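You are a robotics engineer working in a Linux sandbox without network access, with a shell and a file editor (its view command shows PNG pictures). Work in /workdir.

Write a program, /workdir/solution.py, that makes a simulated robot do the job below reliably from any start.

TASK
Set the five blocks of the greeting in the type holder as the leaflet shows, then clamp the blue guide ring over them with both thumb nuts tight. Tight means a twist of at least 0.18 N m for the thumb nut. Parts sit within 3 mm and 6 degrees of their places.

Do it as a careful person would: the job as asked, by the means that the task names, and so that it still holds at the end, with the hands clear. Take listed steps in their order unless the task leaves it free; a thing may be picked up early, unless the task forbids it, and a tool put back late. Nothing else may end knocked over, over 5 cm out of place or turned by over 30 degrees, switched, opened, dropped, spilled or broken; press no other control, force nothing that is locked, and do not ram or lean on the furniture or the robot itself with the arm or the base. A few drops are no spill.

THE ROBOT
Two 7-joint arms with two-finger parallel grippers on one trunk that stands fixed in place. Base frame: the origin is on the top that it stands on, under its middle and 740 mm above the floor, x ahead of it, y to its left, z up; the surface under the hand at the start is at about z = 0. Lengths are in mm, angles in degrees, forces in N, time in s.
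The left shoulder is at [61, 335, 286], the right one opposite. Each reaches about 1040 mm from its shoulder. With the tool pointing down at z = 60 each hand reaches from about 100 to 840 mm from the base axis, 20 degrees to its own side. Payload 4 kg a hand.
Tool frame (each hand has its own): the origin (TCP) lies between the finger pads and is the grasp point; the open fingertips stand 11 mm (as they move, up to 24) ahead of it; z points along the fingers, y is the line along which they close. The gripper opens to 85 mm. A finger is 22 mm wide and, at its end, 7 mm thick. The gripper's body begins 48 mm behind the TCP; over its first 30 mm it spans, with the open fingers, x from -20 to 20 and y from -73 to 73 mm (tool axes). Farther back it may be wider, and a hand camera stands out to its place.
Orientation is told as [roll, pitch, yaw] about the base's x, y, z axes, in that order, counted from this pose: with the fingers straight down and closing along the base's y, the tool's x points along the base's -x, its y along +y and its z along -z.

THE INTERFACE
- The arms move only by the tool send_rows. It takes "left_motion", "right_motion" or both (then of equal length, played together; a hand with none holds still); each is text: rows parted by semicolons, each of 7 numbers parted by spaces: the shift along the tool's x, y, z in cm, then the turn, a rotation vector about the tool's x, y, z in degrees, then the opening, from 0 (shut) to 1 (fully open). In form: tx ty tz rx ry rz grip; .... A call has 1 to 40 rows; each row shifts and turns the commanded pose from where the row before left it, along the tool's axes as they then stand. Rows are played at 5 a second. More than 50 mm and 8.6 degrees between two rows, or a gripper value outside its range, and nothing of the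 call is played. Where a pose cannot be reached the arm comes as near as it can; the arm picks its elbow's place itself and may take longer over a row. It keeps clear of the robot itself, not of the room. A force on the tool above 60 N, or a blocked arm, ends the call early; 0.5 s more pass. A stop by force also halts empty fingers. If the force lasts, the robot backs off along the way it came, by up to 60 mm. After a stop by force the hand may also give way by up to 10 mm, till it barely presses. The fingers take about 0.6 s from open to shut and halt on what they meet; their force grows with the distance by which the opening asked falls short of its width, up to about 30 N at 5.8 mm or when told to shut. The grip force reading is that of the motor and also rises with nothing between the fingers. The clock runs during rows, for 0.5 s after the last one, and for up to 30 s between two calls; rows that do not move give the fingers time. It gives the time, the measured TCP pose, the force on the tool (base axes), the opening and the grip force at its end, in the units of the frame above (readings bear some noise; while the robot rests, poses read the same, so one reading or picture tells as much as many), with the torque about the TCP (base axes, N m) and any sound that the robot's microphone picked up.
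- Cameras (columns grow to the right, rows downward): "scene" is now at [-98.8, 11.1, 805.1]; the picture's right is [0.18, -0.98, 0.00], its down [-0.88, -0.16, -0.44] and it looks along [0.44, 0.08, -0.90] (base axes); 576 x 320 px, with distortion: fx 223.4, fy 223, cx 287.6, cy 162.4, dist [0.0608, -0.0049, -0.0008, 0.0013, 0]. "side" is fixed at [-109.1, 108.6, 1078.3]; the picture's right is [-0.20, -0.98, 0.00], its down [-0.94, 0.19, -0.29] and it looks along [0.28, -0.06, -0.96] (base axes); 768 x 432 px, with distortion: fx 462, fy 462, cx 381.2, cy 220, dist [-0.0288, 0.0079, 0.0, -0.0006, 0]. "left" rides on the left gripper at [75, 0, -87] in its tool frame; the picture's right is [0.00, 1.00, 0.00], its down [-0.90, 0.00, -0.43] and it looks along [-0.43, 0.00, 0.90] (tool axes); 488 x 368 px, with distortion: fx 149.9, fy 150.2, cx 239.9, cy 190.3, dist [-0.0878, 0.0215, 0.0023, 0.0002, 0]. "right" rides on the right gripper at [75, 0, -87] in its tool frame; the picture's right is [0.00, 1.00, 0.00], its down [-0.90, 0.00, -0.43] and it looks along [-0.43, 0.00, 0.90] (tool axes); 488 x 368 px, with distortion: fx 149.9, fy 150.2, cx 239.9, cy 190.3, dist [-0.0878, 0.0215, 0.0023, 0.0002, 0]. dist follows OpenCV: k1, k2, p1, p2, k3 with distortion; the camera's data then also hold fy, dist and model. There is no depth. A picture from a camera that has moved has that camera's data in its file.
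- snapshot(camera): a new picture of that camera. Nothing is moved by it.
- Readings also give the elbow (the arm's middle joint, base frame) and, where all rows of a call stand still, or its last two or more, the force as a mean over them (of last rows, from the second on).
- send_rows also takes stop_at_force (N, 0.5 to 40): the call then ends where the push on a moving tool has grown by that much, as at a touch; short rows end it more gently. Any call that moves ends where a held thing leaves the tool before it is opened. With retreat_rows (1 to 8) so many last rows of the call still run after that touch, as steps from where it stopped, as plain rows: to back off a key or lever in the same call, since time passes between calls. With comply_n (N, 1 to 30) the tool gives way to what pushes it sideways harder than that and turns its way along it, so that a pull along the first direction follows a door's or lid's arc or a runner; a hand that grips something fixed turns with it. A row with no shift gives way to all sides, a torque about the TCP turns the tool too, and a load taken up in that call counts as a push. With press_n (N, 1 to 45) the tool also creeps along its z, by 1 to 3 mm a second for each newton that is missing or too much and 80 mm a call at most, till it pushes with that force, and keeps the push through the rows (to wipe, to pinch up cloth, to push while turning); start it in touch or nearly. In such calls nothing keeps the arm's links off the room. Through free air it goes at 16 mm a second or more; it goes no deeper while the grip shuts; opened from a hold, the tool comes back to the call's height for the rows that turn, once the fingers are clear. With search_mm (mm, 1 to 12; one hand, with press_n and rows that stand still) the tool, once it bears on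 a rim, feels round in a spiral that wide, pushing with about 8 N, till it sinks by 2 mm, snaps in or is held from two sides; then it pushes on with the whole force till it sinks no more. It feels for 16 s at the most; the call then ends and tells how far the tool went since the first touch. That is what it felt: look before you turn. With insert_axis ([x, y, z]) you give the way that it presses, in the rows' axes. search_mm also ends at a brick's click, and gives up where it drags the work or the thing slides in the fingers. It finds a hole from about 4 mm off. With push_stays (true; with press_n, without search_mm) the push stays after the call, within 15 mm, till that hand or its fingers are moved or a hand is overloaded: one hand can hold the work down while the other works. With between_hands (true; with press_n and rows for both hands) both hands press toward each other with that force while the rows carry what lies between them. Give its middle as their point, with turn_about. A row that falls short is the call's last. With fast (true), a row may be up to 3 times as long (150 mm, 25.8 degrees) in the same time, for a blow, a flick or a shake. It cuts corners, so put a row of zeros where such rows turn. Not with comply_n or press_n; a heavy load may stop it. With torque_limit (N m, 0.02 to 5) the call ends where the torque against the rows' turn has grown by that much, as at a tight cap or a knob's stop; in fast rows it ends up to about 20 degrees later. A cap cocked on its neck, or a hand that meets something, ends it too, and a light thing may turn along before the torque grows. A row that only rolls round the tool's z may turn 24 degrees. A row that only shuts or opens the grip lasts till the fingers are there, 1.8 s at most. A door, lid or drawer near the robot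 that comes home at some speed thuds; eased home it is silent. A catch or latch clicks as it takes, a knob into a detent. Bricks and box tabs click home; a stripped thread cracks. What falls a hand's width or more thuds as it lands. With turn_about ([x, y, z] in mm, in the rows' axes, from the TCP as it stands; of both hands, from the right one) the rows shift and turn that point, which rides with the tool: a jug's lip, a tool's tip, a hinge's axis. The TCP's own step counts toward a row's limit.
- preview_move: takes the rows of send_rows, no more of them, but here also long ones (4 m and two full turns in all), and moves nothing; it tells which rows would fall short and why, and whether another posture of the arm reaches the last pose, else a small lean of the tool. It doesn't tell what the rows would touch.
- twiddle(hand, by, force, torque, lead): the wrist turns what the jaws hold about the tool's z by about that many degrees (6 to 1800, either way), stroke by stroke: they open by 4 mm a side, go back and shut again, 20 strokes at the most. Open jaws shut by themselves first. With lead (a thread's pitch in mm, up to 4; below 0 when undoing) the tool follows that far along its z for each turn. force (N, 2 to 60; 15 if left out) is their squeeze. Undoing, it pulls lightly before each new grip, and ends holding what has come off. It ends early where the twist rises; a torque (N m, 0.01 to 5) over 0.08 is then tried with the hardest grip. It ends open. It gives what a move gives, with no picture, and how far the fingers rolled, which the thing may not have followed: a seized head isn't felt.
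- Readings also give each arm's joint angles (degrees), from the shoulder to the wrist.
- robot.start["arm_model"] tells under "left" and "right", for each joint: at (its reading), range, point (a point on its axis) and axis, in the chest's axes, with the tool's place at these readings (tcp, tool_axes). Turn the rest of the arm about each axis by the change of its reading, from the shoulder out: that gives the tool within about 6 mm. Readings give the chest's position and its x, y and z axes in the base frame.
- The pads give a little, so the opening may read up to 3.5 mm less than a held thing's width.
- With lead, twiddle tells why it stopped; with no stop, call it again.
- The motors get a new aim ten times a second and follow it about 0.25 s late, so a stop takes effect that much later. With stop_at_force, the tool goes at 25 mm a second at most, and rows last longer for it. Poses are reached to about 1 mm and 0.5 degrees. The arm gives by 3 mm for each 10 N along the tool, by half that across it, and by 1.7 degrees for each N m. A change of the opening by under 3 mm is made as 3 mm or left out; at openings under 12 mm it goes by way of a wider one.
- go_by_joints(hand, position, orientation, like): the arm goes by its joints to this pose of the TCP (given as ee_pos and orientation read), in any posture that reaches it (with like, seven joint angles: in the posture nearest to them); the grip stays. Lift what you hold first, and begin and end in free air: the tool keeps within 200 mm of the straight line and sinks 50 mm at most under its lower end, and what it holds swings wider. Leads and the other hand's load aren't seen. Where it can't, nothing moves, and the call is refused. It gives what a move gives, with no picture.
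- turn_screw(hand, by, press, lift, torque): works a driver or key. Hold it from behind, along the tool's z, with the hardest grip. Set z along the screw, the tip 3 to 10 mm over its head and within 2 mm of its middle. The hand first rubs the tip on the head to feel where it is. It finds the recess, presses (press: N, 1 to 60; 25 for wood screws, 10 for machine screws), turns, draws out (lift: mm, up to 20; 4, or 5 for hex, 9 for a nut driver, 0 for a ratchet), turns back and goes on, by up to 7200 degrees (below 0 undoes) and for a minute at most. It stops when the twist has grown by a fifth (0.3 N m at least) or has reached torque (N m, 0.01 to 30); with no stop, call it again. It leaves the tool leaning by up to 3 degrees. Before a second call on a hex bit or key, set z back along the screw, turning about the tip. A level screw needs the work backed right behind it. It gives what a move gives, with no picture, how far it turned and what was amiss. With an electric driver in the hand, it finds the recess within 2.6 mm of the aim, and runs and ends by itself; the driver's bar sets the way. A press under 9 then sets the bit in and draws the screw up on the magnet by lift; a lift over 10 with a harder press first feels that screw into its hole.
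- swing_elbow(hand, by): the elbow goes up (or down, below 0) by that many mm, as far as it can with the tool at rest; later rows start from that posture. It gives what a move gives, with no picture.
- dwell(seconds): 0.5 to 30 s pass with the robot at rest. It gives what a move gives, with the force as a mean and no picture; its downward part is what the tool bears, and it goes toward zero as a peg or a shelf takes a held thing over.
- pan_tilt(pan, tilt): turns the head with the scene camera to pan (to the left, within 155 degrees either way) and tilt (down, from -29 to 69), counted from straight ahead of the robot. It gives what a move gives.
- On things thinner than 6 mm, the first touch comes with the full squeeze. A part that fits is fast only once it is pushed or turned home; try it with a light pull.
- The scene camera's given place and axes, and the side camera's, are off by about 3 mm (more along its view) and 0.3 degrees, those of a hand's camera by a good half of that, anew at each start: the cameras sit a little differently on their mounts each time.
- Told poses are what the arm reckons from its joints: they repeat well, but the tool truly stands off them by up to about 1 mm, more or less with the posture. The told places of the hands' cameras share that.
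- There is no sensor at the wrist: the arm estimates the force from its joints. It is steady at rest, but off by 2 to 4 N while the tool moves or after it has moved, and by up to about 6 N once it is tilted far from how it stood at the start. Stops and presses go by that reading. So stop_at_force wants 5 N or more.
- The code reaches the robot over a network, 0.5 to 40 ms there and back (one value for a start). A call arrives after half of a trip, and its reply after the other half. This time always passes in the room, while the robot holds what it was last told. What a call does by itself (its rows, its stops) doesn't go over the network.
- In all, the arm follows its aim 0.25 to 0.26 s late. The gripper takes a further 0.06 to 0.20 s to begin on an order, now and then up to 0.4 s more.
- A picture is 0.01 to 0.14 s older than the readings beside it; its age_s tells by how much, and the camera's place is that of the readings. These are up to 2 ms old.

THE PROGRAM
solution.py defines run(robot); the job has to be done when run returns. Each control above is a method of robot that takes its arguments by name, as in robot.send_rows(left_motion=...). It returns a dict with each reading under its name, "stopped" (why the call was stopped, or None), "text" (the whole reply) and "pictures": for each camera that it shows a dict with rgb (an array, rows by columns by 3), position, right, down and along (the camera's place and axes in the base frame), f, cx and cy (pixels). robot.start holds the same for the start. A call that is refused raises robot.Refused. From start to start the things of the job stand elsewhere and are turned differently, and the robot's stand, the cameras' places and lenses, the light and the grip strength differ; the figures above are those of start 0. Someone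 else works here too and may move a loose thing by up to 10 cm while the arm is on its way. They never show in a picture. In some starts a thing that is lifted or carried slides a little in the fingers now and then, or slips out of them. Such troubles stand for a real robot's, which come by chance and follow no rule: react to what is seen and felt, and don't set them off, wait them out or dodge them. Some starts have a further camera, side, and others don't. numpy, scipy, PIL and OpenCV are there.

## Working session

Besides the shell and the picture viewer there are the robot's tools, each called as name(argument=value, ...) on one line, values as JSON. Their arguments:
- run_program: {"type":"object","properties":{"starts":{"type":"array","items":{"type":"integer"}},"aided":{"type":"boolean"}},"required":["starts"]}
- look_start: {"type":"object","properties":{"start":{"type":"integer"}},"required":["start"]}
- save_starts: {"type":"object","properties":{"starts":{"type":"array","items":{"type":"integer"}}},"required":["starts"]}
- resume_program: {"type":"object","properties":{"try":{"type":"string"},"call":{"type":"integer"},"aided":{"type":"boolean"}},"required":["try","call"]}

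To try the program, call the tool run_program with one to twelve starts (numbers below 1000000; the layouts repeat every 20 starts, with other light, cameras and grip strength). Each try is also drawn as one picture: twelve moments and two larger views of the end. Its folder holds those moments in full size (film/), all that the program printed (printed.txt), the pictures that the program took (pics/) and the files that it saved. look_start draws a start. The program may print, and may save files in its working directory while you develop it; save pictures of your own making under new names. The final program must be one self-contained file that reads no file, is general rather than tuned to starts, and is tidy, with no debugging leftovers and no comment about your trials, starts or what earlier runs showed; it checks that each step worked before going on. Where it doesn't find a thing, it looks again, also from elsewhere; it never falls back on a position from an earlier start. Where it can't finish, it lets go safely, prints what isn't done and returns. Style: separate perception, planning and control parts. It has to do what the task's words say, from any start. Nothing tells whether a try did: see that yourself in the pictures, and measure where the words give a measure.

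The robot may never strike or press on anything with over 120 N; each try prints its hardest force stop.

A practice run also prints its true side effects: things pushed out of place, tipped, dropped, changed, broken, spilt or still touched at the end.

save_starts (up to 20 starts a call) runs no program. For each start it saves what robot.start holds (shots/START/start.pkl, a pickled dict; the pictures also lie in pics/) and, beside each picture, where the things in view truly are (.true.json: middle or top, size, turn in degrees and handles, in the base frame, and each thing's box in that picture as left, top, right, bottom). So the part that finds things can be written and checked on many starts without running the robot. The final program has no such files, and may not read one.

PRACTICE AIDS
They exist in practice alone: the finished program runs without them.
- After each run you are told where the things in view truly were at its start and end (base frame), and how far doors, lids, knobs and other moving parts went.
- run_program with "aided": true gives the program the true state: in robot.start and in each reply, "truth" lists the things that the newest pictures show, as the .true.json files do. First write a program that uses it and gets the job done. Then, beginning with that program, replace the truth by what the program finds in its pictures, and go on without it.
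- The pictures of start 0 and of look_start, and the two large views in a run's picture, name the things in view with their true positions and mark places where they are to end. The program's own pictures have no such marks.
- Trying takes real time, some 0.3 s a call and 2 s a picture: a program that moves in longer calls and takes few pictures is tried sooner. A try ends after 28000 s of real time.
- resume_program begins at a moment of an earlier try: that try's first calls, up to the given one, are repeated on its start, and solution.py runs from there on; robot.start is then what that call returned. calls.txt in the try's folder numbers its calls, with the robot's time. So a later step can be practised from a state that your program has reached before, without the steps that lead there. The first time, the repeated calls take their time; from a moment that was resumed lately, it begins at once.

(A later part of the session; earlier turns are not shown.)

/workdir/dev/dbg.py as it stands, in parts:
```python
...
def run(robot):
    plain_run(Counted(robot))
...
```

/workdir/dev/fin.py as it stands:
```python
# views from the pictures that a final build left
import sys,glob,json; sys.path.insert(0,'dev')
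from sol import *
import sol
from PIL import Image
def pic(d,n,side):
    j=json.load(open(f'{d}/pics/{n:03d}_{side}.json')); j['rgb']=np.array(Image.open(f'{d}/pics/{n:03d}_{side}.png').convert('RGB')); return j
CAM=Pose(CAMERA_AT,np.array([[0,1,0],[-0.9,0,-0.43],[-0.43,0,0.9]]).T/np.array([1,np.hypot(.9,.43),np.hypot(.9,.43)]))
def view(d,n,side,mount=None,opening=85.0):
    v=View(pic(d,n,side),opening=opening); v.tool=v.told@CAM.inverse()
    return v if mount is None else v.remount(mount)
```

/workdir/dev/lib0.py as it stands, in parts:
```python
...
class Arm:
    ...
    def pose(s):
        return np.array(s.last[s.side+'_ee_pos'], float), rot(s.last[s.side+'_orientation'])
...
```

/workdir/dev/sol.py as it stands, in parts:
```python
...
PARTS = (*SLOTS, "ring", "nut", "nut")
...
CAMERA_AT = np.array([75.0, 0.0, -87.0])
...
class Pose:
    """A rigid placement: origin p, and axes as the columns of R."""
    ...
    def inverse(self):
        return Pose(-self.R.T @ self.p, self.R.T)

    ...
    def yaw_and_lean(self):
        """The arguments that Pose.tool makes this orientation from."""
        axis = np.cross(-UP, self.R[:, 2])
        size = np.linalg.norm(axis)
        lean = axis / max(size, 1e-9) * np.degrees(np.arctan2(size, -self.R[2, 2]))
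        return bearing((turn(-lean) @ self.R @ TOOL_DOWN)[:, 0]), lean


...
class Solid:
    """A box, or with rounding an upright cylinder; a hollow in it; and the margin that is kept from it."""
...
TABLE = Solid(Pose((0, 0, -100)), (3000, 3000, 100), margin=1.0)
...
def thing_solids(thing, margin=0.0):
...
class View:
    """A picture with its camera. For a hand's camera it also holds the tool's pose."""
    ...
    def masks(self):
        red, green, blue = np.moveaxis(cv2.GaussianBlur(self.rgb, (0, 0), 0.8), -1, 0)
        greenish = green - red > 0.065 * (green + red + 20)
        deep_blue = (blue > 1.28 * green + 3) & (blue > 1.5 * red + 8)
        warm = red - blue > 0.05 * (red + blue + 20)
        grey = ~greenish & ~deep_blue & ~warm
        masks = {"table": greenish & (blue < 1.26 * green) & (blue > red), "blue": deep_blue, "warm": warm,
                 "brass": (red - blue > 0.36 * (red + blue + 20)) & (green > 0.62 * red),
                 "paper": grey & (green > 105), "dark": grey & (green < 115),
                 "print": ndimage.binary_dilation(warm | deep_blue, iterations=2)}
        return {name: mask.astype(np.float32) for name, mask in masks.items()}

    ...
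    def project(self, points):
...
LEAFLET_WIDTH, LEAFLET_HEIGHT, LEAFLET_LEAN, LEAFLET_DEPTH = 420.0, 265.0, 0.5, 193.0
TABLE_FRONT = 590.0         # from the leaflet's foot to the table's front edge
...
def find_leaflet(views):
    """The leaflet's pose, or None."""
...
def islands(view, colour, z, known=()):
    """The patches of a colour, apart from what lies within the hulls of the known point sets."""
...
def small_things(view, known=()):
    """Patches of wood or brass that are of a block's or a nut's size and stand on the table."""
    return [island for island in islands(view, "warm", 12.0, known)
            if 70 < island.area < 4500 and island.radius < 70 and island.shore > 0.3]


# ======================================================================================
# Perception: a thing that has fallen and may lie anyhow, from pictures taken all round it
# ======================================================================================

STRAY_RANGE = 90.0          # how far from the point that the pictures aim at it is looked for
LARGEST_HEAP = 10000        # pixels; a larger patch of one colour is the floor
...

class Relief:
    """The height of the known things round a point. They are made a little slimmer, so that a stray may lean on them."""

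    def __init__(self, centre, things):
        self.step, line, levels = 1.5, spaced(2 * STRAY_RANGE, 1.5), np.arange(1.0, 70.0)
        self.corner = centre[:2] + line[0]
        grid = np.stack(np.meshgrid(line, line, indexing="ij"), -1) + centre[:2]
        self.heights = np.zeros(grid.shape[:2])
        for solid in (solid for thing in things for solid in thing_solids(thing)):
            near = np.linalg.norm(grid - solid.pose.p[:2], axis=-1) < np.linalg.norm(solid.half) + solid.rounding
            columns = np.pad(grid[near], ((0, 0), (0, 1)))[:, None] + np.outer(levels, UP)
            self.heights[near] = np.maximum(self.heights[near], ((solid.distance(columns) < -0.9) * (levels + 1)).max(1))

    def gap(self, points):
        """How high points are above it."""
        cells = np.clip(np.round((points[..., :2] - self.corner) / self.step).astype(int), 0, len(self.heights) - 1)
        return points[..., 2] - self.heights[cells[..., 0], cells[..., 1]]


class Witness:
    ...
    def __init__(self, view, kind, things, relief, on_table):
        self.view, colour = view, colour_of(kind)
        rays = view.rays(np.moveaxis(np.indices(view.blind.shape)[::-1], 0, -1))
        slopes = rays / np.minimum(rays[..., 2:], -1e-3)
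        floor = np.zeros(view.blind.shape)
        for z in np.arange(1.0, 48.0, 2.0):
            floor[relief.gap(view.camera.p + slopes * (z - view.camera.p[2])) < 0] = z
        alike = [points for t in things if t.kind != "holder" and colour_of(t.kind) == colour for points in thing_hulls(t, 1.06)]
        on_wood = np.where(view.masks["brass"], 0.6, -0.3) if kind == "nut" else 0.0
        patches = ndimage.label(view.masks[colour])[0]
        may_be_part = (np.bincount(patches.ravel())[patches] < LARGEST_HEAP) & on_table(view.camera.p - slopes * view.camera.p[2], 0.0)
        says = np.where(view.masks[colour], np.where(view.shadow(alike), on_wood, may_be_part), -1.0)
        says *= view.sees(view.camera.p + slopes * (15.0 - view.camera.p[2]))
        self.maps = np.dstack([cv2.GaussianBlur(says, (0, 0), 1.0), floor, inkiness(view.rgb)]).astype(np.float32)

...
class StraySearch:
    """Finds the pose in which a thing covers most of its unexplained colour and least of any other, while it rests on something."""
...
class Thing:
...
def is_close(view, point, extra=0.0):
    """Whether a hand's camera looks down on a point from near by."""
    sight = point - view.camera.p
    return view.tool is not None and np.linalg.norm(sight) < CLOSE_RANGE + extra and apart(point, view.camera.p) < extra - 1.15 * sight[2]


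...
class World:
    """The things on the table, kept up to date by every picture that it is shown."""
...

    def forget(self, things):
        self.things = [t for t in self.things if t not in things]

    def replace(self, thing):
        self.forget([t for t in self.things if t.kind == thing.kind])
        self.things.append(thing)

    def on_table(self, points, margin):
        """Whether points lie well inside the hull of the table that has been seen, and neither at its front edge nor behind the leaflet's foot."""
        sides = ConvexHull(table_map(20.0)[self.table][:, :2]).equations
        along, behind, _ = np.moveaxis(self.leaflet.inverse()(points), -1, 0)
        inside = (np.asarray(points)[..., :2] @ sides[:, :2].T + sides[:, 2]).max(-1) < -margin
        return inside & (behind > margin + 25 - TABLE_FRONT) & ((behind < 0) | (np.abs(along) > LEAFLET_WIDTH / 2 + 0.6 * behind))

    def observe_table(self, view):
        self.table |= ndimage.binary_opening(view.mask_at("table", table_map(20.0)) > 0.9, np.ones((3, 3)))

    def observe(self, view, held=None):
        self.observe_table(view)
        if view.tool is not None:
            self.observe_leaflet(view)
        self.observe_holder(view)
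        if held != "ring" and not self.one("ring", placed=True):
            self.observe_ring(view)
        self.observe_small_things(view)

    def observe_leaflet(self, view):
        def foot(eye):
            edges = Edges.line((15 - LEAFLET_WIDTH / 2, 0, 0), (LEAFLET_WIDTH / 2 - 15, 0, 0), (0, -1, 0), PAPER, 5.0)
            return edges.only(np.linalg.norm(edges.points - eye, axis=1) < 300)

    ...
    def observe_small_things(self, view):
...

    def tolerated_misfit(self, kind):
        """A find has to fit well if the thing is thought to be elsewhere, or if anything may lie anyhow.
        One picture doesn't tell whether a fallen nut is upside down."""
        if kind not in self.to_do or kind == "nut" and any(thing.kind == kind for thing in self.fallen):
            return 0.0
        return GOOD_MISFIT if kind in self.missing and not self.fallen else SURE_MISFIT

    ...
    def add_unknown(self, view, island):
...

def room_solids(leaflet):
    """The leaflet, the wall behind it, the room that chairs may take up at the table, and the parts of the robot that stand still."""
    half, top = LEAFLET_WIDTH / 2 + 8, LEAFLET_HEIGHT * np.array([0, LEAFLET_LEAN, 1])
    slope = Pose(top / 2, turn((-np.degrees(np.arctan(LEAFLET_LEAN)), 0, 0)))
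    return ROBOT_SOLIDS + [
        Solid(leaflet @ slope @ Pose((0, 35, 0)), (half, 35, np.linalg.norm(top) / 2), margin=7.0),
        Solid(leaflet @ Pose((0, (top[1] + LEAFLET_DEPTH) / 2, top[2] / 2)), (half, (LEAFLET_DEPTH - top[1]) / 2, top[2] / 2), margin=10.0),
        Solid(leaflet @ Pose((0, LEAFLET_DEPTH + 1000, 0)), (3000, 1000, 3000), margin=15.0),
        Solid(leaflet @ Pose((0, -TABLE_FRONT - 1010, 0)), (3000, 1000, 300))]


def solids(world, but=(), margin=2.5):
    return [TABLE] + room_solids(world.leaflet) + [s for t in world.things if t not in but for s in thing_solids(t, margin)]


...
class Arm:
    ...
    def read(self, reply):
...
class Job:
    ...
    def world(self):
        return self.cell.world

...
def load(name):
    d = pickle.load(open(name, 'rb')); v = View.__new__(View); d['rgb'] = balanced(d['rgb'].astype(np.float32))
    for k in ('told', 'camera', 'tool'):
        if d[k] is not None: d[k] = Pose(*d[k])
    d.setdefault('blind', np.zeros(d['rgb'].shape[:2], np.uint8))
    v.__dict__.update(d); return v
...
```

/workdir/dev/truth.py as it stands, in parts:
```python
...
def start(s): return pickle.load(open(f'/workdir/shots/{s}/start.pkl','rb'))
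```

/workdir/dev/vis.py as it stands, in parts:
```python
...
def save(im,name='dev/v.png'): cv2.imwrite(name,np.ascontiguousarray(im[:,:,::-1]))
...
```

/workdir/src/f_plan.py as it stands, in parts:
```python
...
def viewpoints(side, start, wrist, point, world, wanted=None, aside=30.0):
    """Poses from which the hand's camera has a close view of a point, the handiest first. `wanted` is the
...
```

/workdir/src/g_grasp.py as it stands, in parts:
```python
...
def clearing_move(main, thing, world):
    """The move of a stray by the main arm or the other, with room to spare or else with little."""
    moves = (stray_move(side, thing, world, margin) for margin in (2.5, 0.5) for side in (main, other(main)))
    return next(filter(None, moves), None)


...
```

View /tmp/a.png

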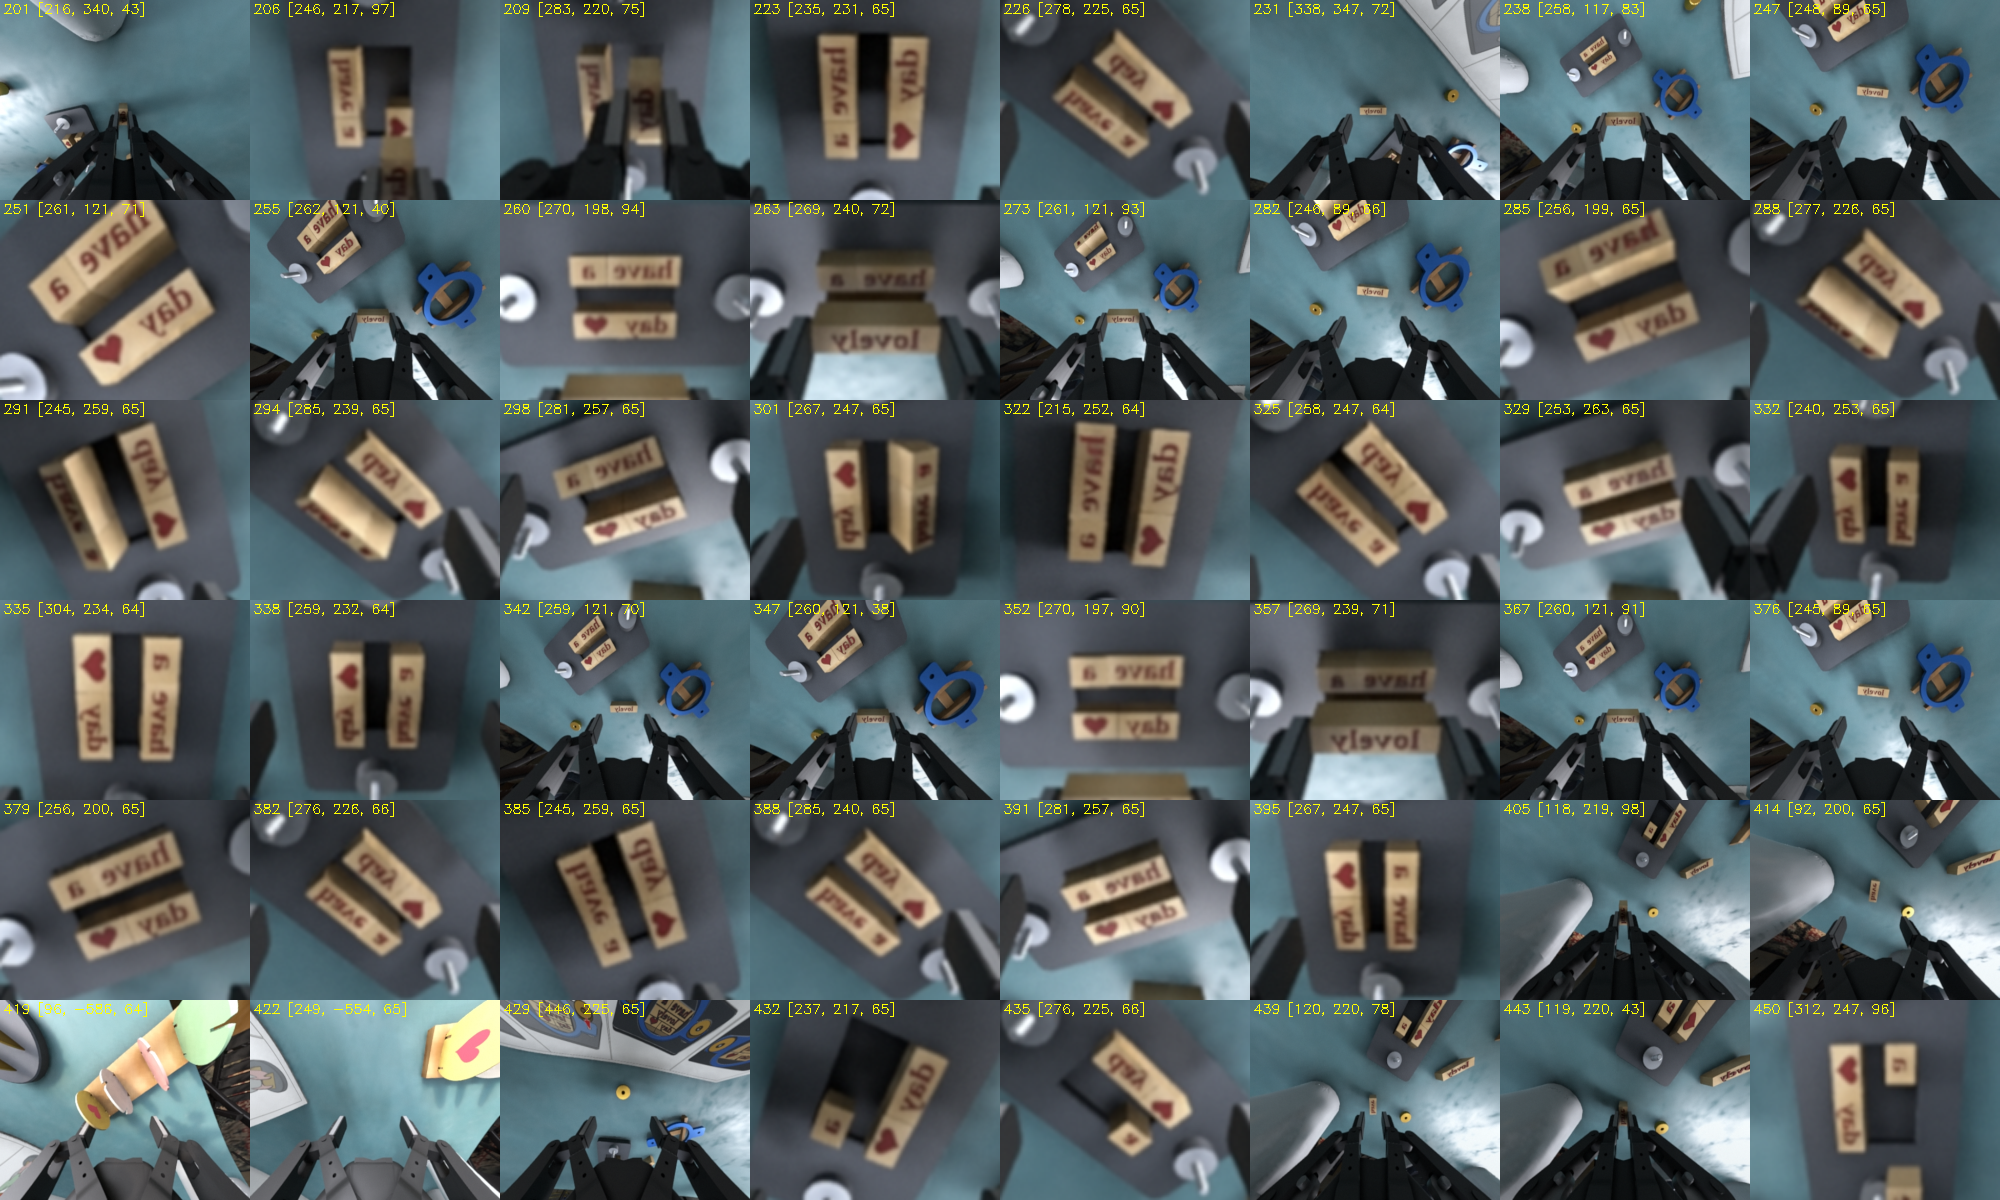

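```bash
cd /workdir && python - <<'E'
import sys; sys.path.insert(0,'dev')
from fin import *
import cv2
d='runs/047_start74'
L=find_leaflet([View(pic(d,0,s)) for s in ('left','right','scene','side')])
print(L.p,L.yaw,L.inverse()(np.array([228,-725,9.])))
tiles=[]
for n,s in ((155,'right'),(158,'right'),(150,'right'),(246,'side')):
    v=view(d,n,s) if s=='right' else View(pic(d,n,s))
    im=np.clip(v.rgb*1.5,0,255).astype(np.uint8).copy()
    px=v.project(np.array([[228,-725,9.]]))[0].astype(int)
    x,y=px
    if 5<x<im.shape[1]-5 and 5<y: print(n, v.rgb[y-2:y+3,x-12:x+13:3].mean(0).round().astype(int).tolist())
    m=v.masks['warm']*(cv2.GaussianBlur(v.rgb,(0,0),0.8)[...,0]>100)
    im2=im.copy(); im2[v.masks['warm']>0]=(120,0,0); im2[m>0]=(255,255,0)
    tiles.append(np.vstack([cv2.resize(i,(488,368)) for i in (im,im2)]))
Image.fromarray(np.hstack(tiles)).save('/tmp/a.png')
E
grep -n "on_table\|TABLE_FRONT" src/*.py; sed -n '/^def clearing_move/,/^def freeing_move/p' src/g_grasp.py
```

```text
[401.96 -98.75   0.  ] -42.0 [ 289.76 -581.8     9.  ]
155 [[73, 65, 56], [193, 179, 157], [189, 173, 150], [188, 172, 148], [187, 172, 146], [186, 173, 151], [60, 55, 39], [58, 55, 40], [52, 49, 35]]
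158 [[63, 57, 43], [69, 63, 47], [99, 87, 65], [161, 142, 108], [161, 141, 107], [160, 140, 106], [162, 141, 107], [162, 142, 108], [163, 143, 111]]
246 [[52, 43, 32], [54, 49, 37], [58, 61, 54], [171, 165, 143], [168, 157, 130], [39, 38, 25], [53, 73, 78], [56, 80, 84], [67, 94, 101]]
src/d_scene.py:6:TABLE_FRONT = 590.0         # from the leaflet's foot to the table's front edge
src/d_stray.py:80:    def __init__(self, view, kind, things, relief, on_table):
src/d_stray.py:90:        may_be_part = (np.bincount(patches.ravel())[patches] < LARGEST_HEAP) & on_table(view.camera.p - slopes * view.camera.p[2], 0.0)
src/d_stray.py:106:    def __init__(self, views, kind, centre, things, on_table):
src/d_stray.py:109:        self.witnesses = [Witness(view, kind, things, self.relief, on_table) for view in views]
src/e_world.py:175:    def on_table(self, points, margin):
src/e_world.py:180:        return inside & (behind > margin + 25 - TABLE_FRONT) & ((behind < 0) | (np.abs(along) > LEAFLET_WIDTH / 2 + 0.6 * behind))
src/e_world.py:250:        guesses = [guess for guess in guess_ring(view, REST_TOP + RING_THICK) if self.on_table(guess.p, 30.0)]
src/e_world.py:282:                if not self.on_table(island.centre, 15.0) or not island.whole:
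src/e_world.py:407:        results = {kind: StraySearch(views, kind, centre, known, self.on_table).run() for kind in dict.fromkeys(self.missing) if kind != "holder"}
src/f_plan.py:22:        Solid(leaflet @ Pose((0, -TABLE_FRONT - 1010, 0)), (3000, 1000, 300))]
src/g_grasp.py:196:    return world.on_table(points, 40.0).all() and all(solid.distance(points).min() > room for solid in obstacles if solid is not TABLE)
src/g_grasp.py:206:    good = (radius > 260) & (radius < 700) & (room > 15) & world.on_table(spots, 50.0 + size)
src/n_cell.py:134:            return [t for t in world.things if t.view is None and t.kind != "rest" and not t.placed and world.on_table(t.pose.p, -20.0)]
src/n_cell.py:170:                if self.world.on_table(point, 0.0) and self.inspect(point):
def clearing_move(main, thing, world):
    """The move of a stray by the main arm or the other, with room to spare or else with little."""
    moves = (stray_move(side, thing, world, margin) for margin in (2.5, 0.5) for side in (main, other(main)))
    return next(filter(None, moves), None)


def freeing_move(main, stray, world):
```

View /tmp/a.png

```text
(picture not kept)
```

```bash
cd /workdir && cat src/g_grasp.py | sed -n 1,260p; sed -n 1,60p src/o_skills.py
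```

```text
# ======================================================================================
# Planning: grasps
# ======================================================================================

LEANS = (0.0, 12.0, -12.0, 24.0, -24.0, 36.0, -36.0)
STEEPEST_LEAN, CAMERA_LEAN = 62.0, 50.0     # the second is toward the side of the camera, which would meet the table
TOP_GRIP = 4.7              # the fingers are thin over this length, and thicker behind it
FINGER_HALF = 11.0


@dataclass
class Grasp:
    tool: Pose              # in the frame of the thing
    width: float
    opening: float          # on the way to the thing
    release: float          # on the way from it
    effort: float
    up: tuple = (0.0, 0.0, 1.0)     # the thing's axis that points up when it is set down

    @property
    def turns_left(self):
        """Quarter turns that the thing is from upright when it has been set down."""
        return round(1 - self.up[2])


def grasps_at(tips, yaw, width, lean=0.0, effort=0.0, gaps=(7.0, 3.5)):
    """Grasps that lean about the closing line, with the lower corners of the fingertips at the height of a point."""
    lift = FINGER_HALF * abs(np.sin(np.radians(lean)))
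    tool = Pose.tool(tips + UP * lift, yaw) @ Pose(R=turn((0, lean, 0))) @ Pose(-UP * finger_reach(width))
    return [Grasp(tool, width, width + 2 * gap, width + 5.0, effort + abs(lean) / 30 + (gaps[0] - gap) / 8) for gap in gaps]


def ring_grasps(angles, leans):
    """By the wall, so that the ring stays round; and as deep as what it lies on allows."""
    return [grasp for angle, flip, lean, depth in itertools.product(angles, (90, -90), leans, (6.5, 4.9))
            for grasp in grasps_at(39.1 * heading(angle) - UP * depth, angle + flip, 11.2, lean, abs(wrap(angle - 90, 180)) / 60 + 0.6 * (6.5 - depth), (5.5,))]


def seating_grasps(kind, world):
    """The grasps in which a thing can be put into its seat. Beside a row of blocks only the fingers' thin ends have room."""
    if kind == "ring":
        return ring_grasps((90, 270), LEANS[:5])
    if kind == "nut":
        return [grasp for yaw in range(0, 360, 15) for grasp in grasps_at(UP * (4 - NUT_HEIGHT / 2), yaw, 2 * NUT_RADIUS)]
    if kind == "lovely":
        return [grasp for yaw in (90, 270) for grasp in grasps_at(UP * (BLOCK_HEIGHT / 2 - TOP_GRIP), yaw, BLOCK_LENGTH[kind])]
    narrow = any(world.one(name, placed=True) for name, (_, y) in SLOTS.items() if y != SLOTS[kind][1])
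    depths = (TOP_GRIP,) if narrow else (11.0, TOP_GRIP)
    return [grasp for yaw in (0, 180) for depth in depths
            for grasp in grasps_at(UP * (BLOCK_HEIGHT / 2 - depth), yaw, BLOCK_WIDTH, effort=(depths[0] - depth) / 10)]


def carrying_grasps(kind):
    """The grasps in which an upright thing can be set down elsewhere on the table."""
    if kind == "ring":
        return ring_grasps((90, 270, 65, 115, 245, 295, 40, 140, 220, 320), LEANS)
    if kind == "holder":
        return [grasp for y in (33.7, -33.7) for yaw in (0, 180) for lean in LEANS[:5]
                for grasp in grasps_at(np.array([0, y, POCKET_FLOOR + 1.5]), yaw, 24.4, lean, gaps=(7.5,))]
    tips = UP * (3.0 - half_size(kind)[2])
    if kind == "nut":
        return [grasp for yaw in range(0, 360, 30) for lean in LEANS for grasp in grasps_at(tips, yaw, 2 * NUT_RADIUS, lean)]
    return [grasp for yaw, width in ((0, BLOCK_WIDTH), (90, BLOCK_LENGTH[kind])) for flip in (0, 180) for lean in LEANS
            for up in (4, 15) for grasp in grasps_at(tips + UP * up, yaw + flip, width, lean, yaw / 300 + up / 20)]


def grip_planes(kind, pose):
    """For each line along which a stray block or nut can be gripped: axes with y along it, the width, and points
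    between the places that the pads may touch, each for about 10 mm^2."""
    if kind == "nut":
        level = bearing(np.cross(pose.R[2], UP))
        head = np.outer(spaced(NUT_HEAD / 2, 1.0) + (NUT_HEIGHT - NUT_HEAD) / 2, UP)
        if abs(pose.R[2, 2]) > 0.95:
            return [(turn(UP * angle), 2 * NUT_RADIUS, head) for angle in range(0, 360, 30)]
        foot = np.array([5.0 * heading(angle) for angle in range(0, 360, 45)])
        return [plane for axes in (turn(UP * (level + 90)), turn(UP * (level - 90)))
                for plane in ((axes, 2 * NUT_RADIUS, head), (axes @ turn((90, 0, 0)), NUT_HEIGHT, foot))]
    planes = []
    for axis, sign in FACES:
        closing, across = sign * np.eye(3)[axis], np.eye(3)[axis - 1]
        face = itertools.product(*([0.0] if i == axis else spaced(half, 3.1) for i, half in enumerate(half_size(kind))))
        planes.append((np.c_[np.cross(closing, across), closing, across], 2 * half_size(kind)[axis], np.array(list(face))))
    return planes


def stray_grasps(kind, pose):
    """Grasps from all sides. One that leans to one side and sets the thing down leaning to the other gives it a quarter turn."""
    if kind == "ring":
        return carrying_grasps(kind)
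    grasps, random = [], np.random.default_rng(0)
    for (axes, width, contact), angle in itertools.product(grip_planes(kind, pose), range(0, 360, 15)):
        R = axes @ turn((0, angle, 0))
        for up in (*axes.T[::2], *-axes.T[::2]):
            lean_now, lean_then = np.degrees(np.arccos(np.clip([-pose.R[2] @ R[:, 2], -up @ R[:, 2]], -1, 1)))
            half_height = (corners(kind) @ up).max()
            camera_dip = np.degrees(np.arcsin(np.clip(max(-pose.R[2] @ R[:, 0], -up @ R[:, 0]), -1, 1)))
            if max(lean_now, lean_then) > STEEPEST_LEAN or camera_dip > CAMERA_LEAN or half_height > 20:
                continue
            tips = random.uniform((-1, 0, -1), (1, 0, 1), (400, 3)) * (np.abs(contact @ R).max(0) + [8, 0, 8]) @ R.T
            x, _, z = np.moveaxis((contact - tips[:, None]) @ R, -1, 0)
            area = 10 * np.clip(np.minimum(FINGER_HALF - np.abs(x), -z) / 3, 0, 1).sum(1)
            ends = tips[:, None] + np.outer((FINGER_HALF, -FINGER_HALF), R[:, 0])
            good = (area > 30) & (z.min(1) > -40) & (pose(ends)[..., 2].min(1) > 1.5) & ((ends @ up).min(1) > -half_height - 0.5)
            effort = 4 * (1 - up[2]) + (lean_now + lean_then) / 90 + half_height / 15
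            grasps += [Grasp(Pose(tips[i], R) @ Pose(-UP * finger_reach(width)), width, width + 2 * gap, width + 8.0,
                             effort + 60 / area[i] + (6 - gap) / 5, tuple(up)) for i in np.flatnonzero(good)[:16] for gap in (6.0, 3.0)]
    return grasps


def takes(side, pose, grasps, obstacles, shunned=()):
    """(cost, grasp) of the grasps in which a hand can take a thing that lies so, the easiest first.
    Tool poses that have been tried in vain are shunned."""
    for cost, grasp in sorted(((strain(side, pose @ grasp.tool) + grasp.effort, grasp) for grasp in grasps), key=lambda o: o[0]):
        tool = pose @ grasp.tool
        if cost < np.inf and all(np.linalg.norm(tool.step_to(tried) / [5, 5, 5, 3, 3, 3]) > 4 for tried in shunned) \
                and can_lower(side, tool, grasp.opening, obstacles) and clearances(side, [tool], grasp.width, obstacles).min() > 0:
            yield cost, grasp


# ======================================================================================
# Planning: the moves that bring a thing to its seat
# ======================================================================================

WEDGE = 12.0                # the tilt with which the last block is worked in between the others
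STROKE = 150.0              # by which a nut is turned at a time


@dataclass
class Move:
    side: str
    thing: Thing
    grasp: Grasp
    target: Pose            # of the thing: its seat, or a free spot on the way there
    final: bool = False


def other(side):
    return "left" if side == "right" else "right"


def seats(kind, world):
    """Poses in the holder's frame in which a thing is where it belongs."""
    if kind != "nut":
        return [SEATS[kind]] + ([SEATS[kind] @ HALF_TURN] if kind == "ring" else [])
    return [Pose.level(seat.p, yaw) for seat in world.free_studs for yaw in range(0, 360, 45)]


def wedged(seat, sign, share=1.0):
    """The last block's pose, tilted so that its foot leads with the edge on the side of that sign."""
    edge = Pose((0, sign * BLOCK_WIDTH / 2, -BLOCK_HEIGHT / 2))
    return seat @ edge @ Pose(R=turn((-sign * share * WEDGE, 0, 0))) @ edge.inverse()


def wedge_sides(side, seat, grasp, obstacles):
    """The sides to which the hand can tilt the last block, the easier first."""
    tools = {sign: wedged(seat.shifted(UP * BLOCK_HEIGHT), sign) @ grasp.tool for sign in (1, -1)}
    return sorted((sign for sign, tool in tools.items() if strain(side, tool) < np.inf and can_lower(side, tool, grasp.width, obstacles, 20.0)),
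                  key=lambda sign: strain(side, tools[sign]))


def seat_strain(side, kind, tool):
    """A nut is begun with the wrist turned back for the first stroke."""
    return strain(side, tool) + (np.inf if kind == "nut" and abs(polar(side, tool)[3] - STROKE / 2) > 30 else 0.0)


def can_seat(side, kind, seat, grasp, obstacles):
    tool = seat @ grasp.tool
    if seat_strain(side, kind, tool) == np.inf or not can_lower(side, tool, grasp.release, obstacles):
        return False
    if kind == "nut":
        sweep = [tool @ Pose.level((0, 0, 0), angle) for angle in range(0, 360, 30)]
        return clearances(side, sweep, 40.0, [solid for solid in obstacles if solid not in ROBOT_SOLIDS]).min() > 0
    return kind != "lovely" or bool(wedge_sides(side, seat, grasp, obstacles))


def round_holder(world, but=()):
    """The obstacles to a hand that works in the holder."""
    return solids(world, [t for t in world.things if t.placed or t.kind == "holder" or t in but])


def direct_move(side, thing, pose, world, holder=None):
    """The move that brings a thing from this pose straight into its seat, or None."""
    obstacles, round_it = solids(world, [thing]), round_holder(world, [thing])
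    targets = [(holder or world.holder.pose) @ seat for seat in seats(thing.kind, world)]
    options = []
    for cost, grasp in itertools.islice(takes(side, pose, seating_grasps(thing.kind, world), obstacles, world.shunned), 8):
        options += [(cost + seat_strain(side, thing.kind, target @ grasp.tool), grasp, target) for target in targets]
    for cost, grasp, target in sorted(options, key=lambda o: o[0]):
        if cost < np.inf and can_seat(side, thing.kind, target, grasp, round_it):
            return Move(side, thing, grasp, target, True)
    return None


def is_free(world, kind, pose, obstacles, room):
    points = pose(outline_points(kind))
    return world.on_table(points, 40.0).all() and all(solid.distance(points).min() > room for solid in obstacles if solid is not TABLE)


def free_spots(kind, near, side, world, obstacles):
    """Places on the table that suit an arm and have room all round, the nearest to a point first."""
    size = TAB_END if kind == "ring" else half_size(kind).max()
    spots = table_map(20.0)[ndimage.binary_erosion(world.table)]
    radius = np.linalg.norm(spots[:, :2] - ARM_AXIS[side], axis=1)
    room = np.min([solid.distance(spots + 10 * UP) for solid in obstacles if solid is not TABLE], 0) - size
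    cost = np.linalg.norm(spots - near, axis=1) + 3 * np.maximum(np.abs(radius - HANDY_RADIUS) - 160, 0) + 3 * np.maximum(40 - room, 0)
    good = (radius > 260) & (radius < 700) & (room > 15) & world.on_table(spots, 50.0 + size)
    return spots[good][np.argsort(cost[good])]


def lying_poses(kind, up, spot):
    """Poses of a thing that lies on a spot of the table with this axis up, turned every way."""
    lie = Pose(-UP * (np.vstack(hulls(kind)) @ up).min(), Rotation.align_vectors([UP], [up])[0].as_matrix())
    return [Pose.level(spot, yaw) @ lie for yaw in range(0, 360, 30)]


def can_set_down(side, target, grasp, obstacles):
    """The fingertips may meet the table just before the thing does."""
    tool = target.shifted(2 * UP) @ grasp.tool
    return strain(side, tool) < np.inf and can_lower(side, tool, grasp.release, obstacles)


def drop_off(side, kind, grasp, near, world, but=()):
    """Poses on the table in which a held thing can be set down. One that has to be turned further goes far enough out for that."""
    obstacles = solids(world, but)
    spots = free_spots(kind, near, side, world, obstacles)
    for spot in sorted(spots, key=lambda spot: grasp.turns_left > 0 and apart(spot, ARM_AXIS[side]) < TURNING_RADIUS)[:90:3]:
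        targets = sorted(lying_poses(kind, grasp.up, spot), key=lambda target: strain(side, target @ grasp.tool))
        yield from itertools.islice((target for target in targets if can_set_down(side, target, grasp, obstacles)), 4)


def relay_move(side, main, thing, world):
    """A move to a free spot from which the main arm can bring the thing straight into its seat, or None."""
    obstacles = solids(world, [thing])
    options = list(itertools.islice(takes(side, thing.pose, carrying_grasps(thing.kind), obstacles, world.shunned), 4))
    spots = [spot for spot in free_spots(thing.kind, (thing.pose.p + world.holder.pose.p) / 2, main, world, obstacles)
             if 200 < apart(spot, ARM_AXIS[side]) < 760]
    for spot in spots[:60:2] if options else ():
        pairs = [(cost + strain(side, target @ grasp.tool) + abs(wrap(target.yaw - thing.pose.yaw)) / 400, grasp, target)
                 for cost, grasp in options for target in lying_poses(thing.kind, UP, spot)]
        for _, grasp, target in sorted(pairs, key=lambda o: o[0])[:12]:
            if can_set_down(side, target, grasp, obstacles) and direct_move(main, thing, target, world):
                return Move(side, thing, grasp, target)
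    return None


def next_move(main, thing, world):
    return (direct_move(main, thing, thing.pose, world) or relay_move(main, main, thing, world)
            or relay_move(other(main), main, thing, world))


def can_turn(side, kind, pose, turns_left, obstacles):
    """Whether a thing that lies so can be given a quarter turn toward upright on the spot."""
    grasps = sorted((grasp for grasp in stray_grasps(kind, pose) if grasp.turns_left < turns_left), key=lambda grasp: grasp.effort)
    return any(can_set_down(side, target, grasp, obstacles) for _, grasp in takes(side, pose, grasps[:40], obstacles)
               for target in lying_poses(kind, grasp.up, pose.p * SIDEWAYS))


def stray_move(side, thing, world, margin):
    """A move that puts a stray on a free spot: upright, or so that the next move can turn it toward that. Or None."""
    kind, obstacles = thing.kind, solids(world, [thing])
# ======================================================================================
# Control: taking things and setting them down
# ======================================================================================

RING_IN_HAND = np.array([3.0, 3.0, 3.0, 3.0, 3.0, 3.0])


def lift_clear(arm):
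    rise = hover(arm, arm.aim, arm.opening).p - arm.aim.p
    if rise[2] > 0.5:
        slow = arm.aim.shifted(rise * min(10.0 / rise[2], 1.0))
        arm.follow(arm.steps(arm.aim, slow, 4.0) + arm.steps(slow, arm.aim.shifted(rise), 12.0))


def measure_load(arm, view, limit):
    """Where a picture shows the held thing in the hand; None unless that is within a limit of where it should be."""
    kind, expected = arm.load.kind, view.tool @ arm.load.hold
    if kind == "ring":
        pose = fit_ring([view.blinded(0)], expected, RING_IN_HAND)
    else:
        likeness, shift = find_mark(view, kind, expected, 8.0)
        note("likeness", round(likeness, 2))  #dbg
        pose = expected @ Pose(shift) if likeness > 0.5 else None
    note("in hand", kind, pose and arm.load.hold.step_to(view.tool.inverse() @ pose).round(2))  #dbg
    return view.tool.inverse() @ pose if pose and slide(expected, pose) < limit else None


def check_hold(arm, view, ring_limit=2.2):
    """Gives the load's pose in the hand. A picture tells all of that for the ring, but little for a
    block or a nut: when they have slid, they have to be set down and taken anew."""
    hold = measure_load(arm, view, ring_limit if arm.load.kind == "ring" else 1.2)
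    if hold is None:
        raise Setback(f"the {arm.load.kind} has slid in the fingers")
    return hold


def check_grip(arm):
    if arm.opening < arm.load.grasp.width - 3.0:
        raise Setback(f"the {arm.load.kind} has left the fingers")


def take(arm, thing, grasp):
    """From above a thing, go down and grip it."""
    tool = thing.pose @ grasp.tool
    way = way_out(tool)
    arm.through(hover(arm, tool, grasp.opening))
    if arm.lower(arm.aim.p[2] - tool.p[2], 12.0 * thing.astray, way=way) and arm.pose.p[2] > tool.p[2] + 1.5:
        raise Setback(f"the fingers met something over the {thing.kind}")
    if abs(arm.pose.p[2] - tool.p[2]) > 0.6:
        arm.through(arm.aim.shifted(way * 4), arm.aim.shifted(way * 0.7 * (tool.p[2] - arm.pose.p[2])))
    arm.grip(0.0)
    note("grip", thing.kind, arm.opening, tool.step_to(arm.pose).round(1))  #dbg
    if not -2.5 < arm.opening - grasp.width < 1.2:
        arm.grip(grasp.opening)
        raise Setback(f"the grip on the {thing.kind} is not as wide as it should be")
    hold = grasp.tool.inverse()
    hold.p[::2] = arm.pose.inverse()(thing.pose.p)[::2]
    arm.load = Load(thing.kind, grasp, hold, thing.astray)
```

```bash
cd /workdir && python - <<'E'
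import re
def sub(f,a,b):
    s=open(f).read(); assert s.count(a)==1,(f,a,s.count(a)); open(f,'w').write(s.replace(a,b))
sub('src/b_view.py','''                 "brass": (red - blue > 0.36''','''                 "pale": warm & (red > 90), "brass": (red - blue > 0.36''')
sub('src/d_scene.py','''TABLE_FRONT = 590.0         # from the leaflet's foot to the table's front edge
''','''TABLE_FRONT = 590.0         # from the leaflet's foot to the table's front edge
WORK_WIDTH = 1080.0         # the part of the table, along the leaflet, that belongs to this job
BRINK = 55.0                # so near the table's edge, a thing may show against the floor
''')
sub('src/d_scene.py','''            if 70 < island.area < 4500 and island.radius < 70 and island.shore > 0.3]
''','''            if 70 < island.area < 4500 and island.radius < 70 and island.shore > 0.3]


def pale_things(view):
    """Small patches of well lit wood or brass that touch the table. They stand out even from a wooden floor."""
    return [island for island in islands(view, "pale", 12.0)
            if 100 < island.area < 2200 and island.radius < 40 and island.shore > 0.1 and island.whole]
''')
sub('src/d_stray.py','''        patches = ndimage.label(view.masks[colour])[0]
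        may_be_part = (np.bincount(patches.ravel())[patches] < LARGEST_HEAP) & on_table(view.camera.p - slopes * view.camera.p[2], 0.0)
''','''        ground = view.camera.p - slopes * view.camera.p[2]
        may_be_part = small_patches(view.masks[colour]) & on_table(ground, 0.0) | small_patches(view.masks["pale"]) & on_table(ground, -1.5 * BRINK)
''')
sub('src/d_stray.py','''class Relief:''','''def small_patches(mask):
    patches = ndimage.label(mask)[0]
    return np.bincount(patches.ravel())[patches] < LARGEST_HEAP


class Relief:''')
sub('src/e_world.py','''        """Whether points lie well inside the hull of the table that has been seen, and neither at its front edge nor behind the leaflet's foot."""''',
'''        """Whether points lie well inside the table that has been seen and this job's part of it, and not behind the leaflet's foot."""''')
sub('src/e_world.py','''        return inside & (behind > margin + 25 - TABLE_FRONT) & ((behind < 0) | (np.abs(along) > LEAFLET_WIDTH / 2 + 0.6 * behind))
''','''        inside &= (behind > margin + 25 - TABLE_FRONT) & (np.abs(along) < WORK_WIDTH / 2 - max(margin, 0.0))
        return inside & ((behind < 0) | (np.abs(along) > LEAFLET_WIDTH / 2 + 0.6 * behind))
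''')
sub('src/e_world.py','''    def forget(self, things):''','''    @property
    def has_part_at_brink(self):
        """Whether a part lies at the table's front edge, or is being looked for there."""
        return any(self.leaflet.inverse()(t.pose.p)[1] < BRINK - TABLE_FRONT for t in self.things if t.kind in PARTS or t.visits and self.missing)

    def forget(self, things):''')
sub('src/e_world.py','''        self.observe_small_things(view)

''','''        self.observe_small_things(view)
        self.observe_brink(view)

''')
sub('src/e_world.py','''    def tolerated_misfit(self, kind):''','''    def observe_brink(self, view):
        for island in pale_things(view) if self.missing else ():
            noticeable = view.tool is None or is_close(view, island.centre, 70.0)
            if noticeable and self.on_table(island.centre, -BRINK) and not self.on_table(island.centre, 15.0):
                self.add_unknown(view, island)

    def tolerated_misfit(self, kind):''')
sub('src/n_cell.py','world.on_table(t.pose.p, -20.0)]','world.on_table(t.pose.p, -BRINK)]')
sub('src/f_plan.py','''def room_solids(leaflet):
    """The leaflet, the wall behind it, the room that chairs may take up at the table, and the parts of the robot that stand still."""
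''','''def room_solids(leaflet, overhang):
    """The leaflet, the wall behind it, the room that chairs and other people's work may take up, and the parts of the
    robot that stand still. A hand may go past the table's front edge by the overhang."""
''')
sub('src/f_plan.py','''        Solid(leaflet @ Pose((0, -TABLE_FRONT - 1010, 0)), (3000, 1000, 300))]
''','''        Solid(leaflet @ Pose((0, -TABLE_FRONT - overhang - 1000, 0)), (3000, 1000, 300)),
        *(Solid(leaflet @ Pose((sign * (WORK_WIDTH / 2 + 1150), 0, 0)), (1000, 3000, 230)) for sign in (1, -1))]
''')
sub('src/f_plan.py','''    return [TABLE] + room_solids(world.leaflet) + [s for t in world.things if t not in but for s in thing_solids(t, margin)]
''','''    room = room_solids(world.leaflet, BRINK if world.has_part_at_brink else 10.0)
    return [TABLE] + room + [s for t in world.things if t not in but for s in thing_solids(t, margin)]
''')
E
grep -n "room_solids" src/*.py; cat build.sh; cat dev/sol.py | head -20; ./build.sh dev; cat > dev/t64.py <<'E'
import sys; sys.path.insert(0,'dev')
from fin import *
import pickle,os,time
from multiprocessing import Pool
def one(s):
    st=pickle.load(open(f'shots/{s}/start.pkl','rb'))
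    views=[View(p) for p in st['pictures'].values()]
    W=World(find_leaflet(views))
    for v in views: W.observe_table(v)
    out=[]
    for k,v in zip(st['pictures'],views):
        if k in('left','right'): continue
        for i in pale_things(v):
            if W.on_table(i.centre,-BRINK) and not W.on_table(i.centre,15.0): out.append((k,W.leaflet.inverse()(i.centre)[:2].round().tolist(),int(i.area),round(i.shore,2)))
    return s,out
if __name__=='__main__':
    with Pool(2) as p:
        for s,o in p.map(one,range(2000,2040)):
            if o: print(s,o)
E
time python dev/t64.py
```

```text
src/f_plan.py:14:def room_solids(leaflet, overhang):
src/f_plan.py:28:    room = room_solids(world.leaflet, BRINK if world.has_part_at_brink else 10.0)
src/g_grasp.py:296:    obstacles = [TABLE] + room_solids(world.leaflet)
#!/bin/bash
# usage: build.sh            the final file
#        build.sh dev [exp]  with logging, and an experiment's run() at the end
if [ "$1" = dev ]; then shift; cat src/[a-z]_*.py dev/dbg.py "$@" > solution.py; else cat src/[a-z]_*.py | grep -v '#dbg$' > solution.py; fi
cat src/[a-z]_*.py dev/dbg.py > dev/sol.py
python3 -m py_compile solution.py
"""Set a greeting in a type holder, lay the guide ring over it and screw down both thumb nuts.

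The file has four parts: what is known of the things and the robot, perception, planning and
control. Lengths are in mm, angles in degrees, forces in N; places are in the base frame.
"""
import copy
import itertools
import re
from collections import Counter
from dataclasses import dataclass, replace
from functools import cached_property, lru_cache, partial

import cv2
import numpy as np
from scipy import ndimage
from scipy.spatial import ConvexHull, cKDTree
from scipy.spatial.transform import Rotation
from scipy.special import ndtr

# ======================================================================================
2000 [('scene', [-63.0, -610.0], 913, 0.16)]
real	0m16.874s
user	0m31.741s
sys	0m0.520s
```

```bash
cd /workdir && sed -n 290,300p src/g_grasp.py && sed -i 's/obstacles = \[TABLE\] + room_solids(world.leaflet)$/obstacles = [TABLE] + room_solids(world.leaflet)/' src/g_grasp.py && python - <<'E'
def sub(f,a,b):
    s=open(f).read(); assert s.count(a)==1,(f,a,s.count(a)); open(f,'w').write(s.replace(a,b))
sub('src/f_plan.py','def room_solids(leaflet, overhang):','def room_solids(leaflet, overhang=10.0):')
sub('src/f_plan.py','''    room = room_solids(world.leaflet, BRINK if world.has_part_at_brink else 10.0)
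''','''    room = room_solids(world.leaflet, BRINK) if world.has_part_at_brink else room_solids(world.leaflet)
''')
E
./build.sh dev; cat dev/dbg.py | head -60; sed -n 125,160p runs/047_start74/calls.txt | tr '\n' ';'
cat > dev/t65.py <<'E'
import sys; sys.path.insert(0,'dev')
from fin import *
d='runs/047_start74'
st=[View(pic(d,0,s)) for s in ('left','right','scene','side')]
W=World(find_leaflet(st))
for v in st: W.observe_table(v)
vs=[view(d,n,'right') for n in (155,158)]
for v in vs: W.observe(v)
print([(t.kind,t.pose.p.round().tolist(),round(t.sureness,2)) for t in W.things])
r=StraySearch(vs,'a',np.array([228,-725,9.]),[],W.on_table).run()
print(r[0],r[1].p,r[1].R.round(2))
th=Thing('a',r[1],vs[0],astray=True); W.things=[t for t in W.things if t.kind!='unknown']+[th]
print(W.has_part_at_brink)
m=clearing_move('right',th,W); print(m and (m.side,(th.pose@m.grasp.tool).p,(th.pose@m.grasp.tool).yaw_and_lean(),m.target.p,m.grasp.width))
for wr,aside in ((None,30.),(110,85.),(0,85.),(-110,85.)):
    ps_=list(itertools.islice(viewpoints('right',vs[0].tool,0,th.pose.p,W,wr,aside),1))
    print(wr,[(p(CAMERA_AT)-th.pose.p).round() for p in ps_])
E
python dev/t65.py 2>&1 | tail -20
```

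```text
        return None
    return next(filter(None, (clearing_move(main, t, world) for t in near)), None)


def is_workable(side, holder, world):
    """Whether an arm can put all that is still to come into a holder that stands so."""
    obstacles = [TABLE] + room_solids(world.leaflet)
    studs = [holder((x, 0, 55.0)) for x in (STUD_X, -STUD_X)]
    if not Posture(side, [Pose.tool(stud, 0.0) for stud in studs]).is_possible(12.0):
        return False
    for kind in dict.fromkeys(world.to_do):


import pickle, time
np.set_printoptions(suppress=True, linewidth=200, precision=2)
QUIET = []
LOG = {'n': 0, 'calls': 0, 'truth': None, 't0': time.time(), 'robot': None}
def note(*a):
    if not QUIET: print('   [%d]' % LOG['calls'], *a)
def show(a, tag=''):
    r = a.reply; e = a.aim.step_to(a.pose)
    print('%-8s' % tag, a.pose.p.round(1), 'err', e.round(1), 'F', r[a.side+'_wrist_force'], 'w', a.opening, 'q', r[a.side+'_joint angles'], (a.stopped or '')[:90], r['t'])
def packed(v):
    d = dict(v.__dict__); d['rgb'] = d['rgb'].astype(np.float16); d.pop('masks', None)
    for k in ('told', 'camera', 'tool'):
        if d[k] is not None: d[k] = (d[k].p, d[k].R)
    return d
def keep(v, name):
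    pickle.dump(packed(v), open(name+'.pkl', 'wb')); return v
def load(name):
    d = pickle.load(open(name, 'rb')); v = View.__new__(View); d['rgb'] = balanced(d['rgb'].astype(np.float32))
    for k in ('told', 'camera', 'tool'):
        if d[k] is not None: d[k] = Pose(*d[k])
    d.setdefault('blind', np.zeros(d['rgb'].shape[:2], np.uint8))
    v.__dict__.update(d); return v
def log_view(v):
    v.truth = LOG['truth']
    keep(v, 'v%03d' % LOG['calls']); note('view', v.tool.p.round() if v.tool else '')
def true(r, name):
    t = [t for t in r['truth'] if t['name'].startswith({'a': 'shortest', 'nut': 'thumb', 'ring': 'guide', 'holder': 'type h', 'rest': 'ring rest'}.get(name, name))]
    return [Pose.level(x['centre'], x['yaw']) for x in t]
def ps(P): return '%s yaw %.2f tilt %.2f' % (P.p.round(2), P.yaw, P.tilt)
def report(world):
    note('leaflet', ps(world.leaflet))
    for t in world.things: note('thing', t.kind, ps(t.pose), t.view is not None, round(t.sureness, 2))
def flat(o):
    if isinstance(o, Pose): return ('Pose', o.p, o.R)
    if isinstance(o, View): return ('View',)
    if isinstance(o, (Thing, World, Arm, Load, Grasp, Cell, Job)): return ('obj', type(o).__name__, {k: flat(v) for k, v in o.__dict__.items() if k not in ('robot', 'reply', 'troubles')})
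    if isinstance(o, list): return [flat(v) for v in o]
    if isinstance(o, dict): return {k: flat(v) for k, v in o.items()}
    return o
def unflat(o, robot):
    if isinstance(o, tuple) and o and isinstance(o[0], str):
        if o[0] == 'Pose': return Pose(*o[1:])
        if o[0] == 'View': return View.__new__(View)
        if o[0] == 'obj':
            x = globals()[o[1]].__new__(globals()[o[1]]); x.__dict__.update({k: unflat(v, robot) for k, v in o[2].items()})
            if o[1] in ('Arm', 'Cell'): x.robot = robot
            if o[1] == 'Job': x.troubles = (Setback, robot.Refused)
            return x
    if isinstance(o, list): return [unflat(v, robot) for v in o]
    if isinstance(o, dict): return {k: unflat(v, robot) for k, v in o.items()}
    return o
def checkpoint(job):
    pickle.dump(flat(job), open('cp%03d.pkl' % LOG['calls'], 'wb')); print('== checkpoint', LOG['calls'], job.to_do[:1], 'real %.0f' % (time.time()-LOG['t0']))
class Counted:
    def __init__(self, robot): self.robot = robot; self.start = robot.start; self.Refused = robot.Refused
    def __getattr__(self, name):
        f = getattr(self.robot, name)
        def call(**k):
125 185.8 s send_rows;126 185.8 s snapshot;127 186.0 s preview_move;128 189.7 s send_rows;129 191.4 s swing_elbow;130 191.4 s snapshot;131 191.6 s preview_move;132 195.9 s send_rows;133 195.9 s snapshot;134 196.1 s preview_move;135 200.4 s send_rows;136 201.9 s swing_elbow;137 201.9 s snapshot;138 208.8 s preview_move;139 210.5 s send_rows;140 210.5 s snapshot;141 210.7 s preview_move;142 212.4 s send_rows;143 212.4 s snapshot;144 212.7 s preview_move;145 217.0 s send_rows;146 217.0 s snapshot;147 217.3 s preview_move;148 221.6 s send_rows;149 221.6 s snapshot;150 230.8 s send_rows;151 230.8 s preview_move;152 237.5 s send_rows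;153 238.4 s send_rows;154 241.8 s send_rows;155 243.1 s send_rows;156 245.0 s send_rows;157 245.0 s preview_move;158 249.9 s send_rows;159 249.9 s snapshot;160 252.9 s send_rows;   [0] holder fit [ 240.11 -511.18   -2.39] yaw 48.49 tilt 0.02 0.98 118 36
   [0] holder fit [ 239.34 -512.85   -0.12] yaw 49.38 tilt 0.01 1.0 24 7
[('holder', [240.0, -511.0, -2.0], 1.75), ('unknown', [228.0, -726.0, 12.0], 0.26), ('ring', [448.0, -333.0, 18.0], 0.0), ('rest', [448.0, -333.0, 0.0], 0.0)]
   [0] stray a 662 flat 0.498 [ 226.67 -725.49    8.52] yaw -7.39 tilt 90.00 free 0.510 [ 226.56 -725.09    9.58] yaw 86.19 tilt 90.49
   [0] stray purity 0.89
   [0] ink [ 226.67 -725.49    9.  ] yaw -7.39 tilt 90.00 0.002
   [0] ink [ 226.67 -725.49    9.  ] yaw 173.39 tilt 90.00 -0.001
246.17901168758658 [ 226.67 -725.49    9.  ] [[ 0.   0.1  1. ]
 [-0.   1.  -0.1]
 [-1.   0.   0. ]]
True
('right', array([ 237.02, -726.49,   28.28]), (174.47032715836357, array([ 2.89, 29.86, -0.  ])), array([ 380. , -720. ,   11.5]), np.float64(14.0))
None [array([  2.,  -5., 143.])]
110 [array([ 60.,  60., 143.])]
0 [array([ 10., -24., 161.])]
-110 [array([ -5.,  -0., 143.])]
```

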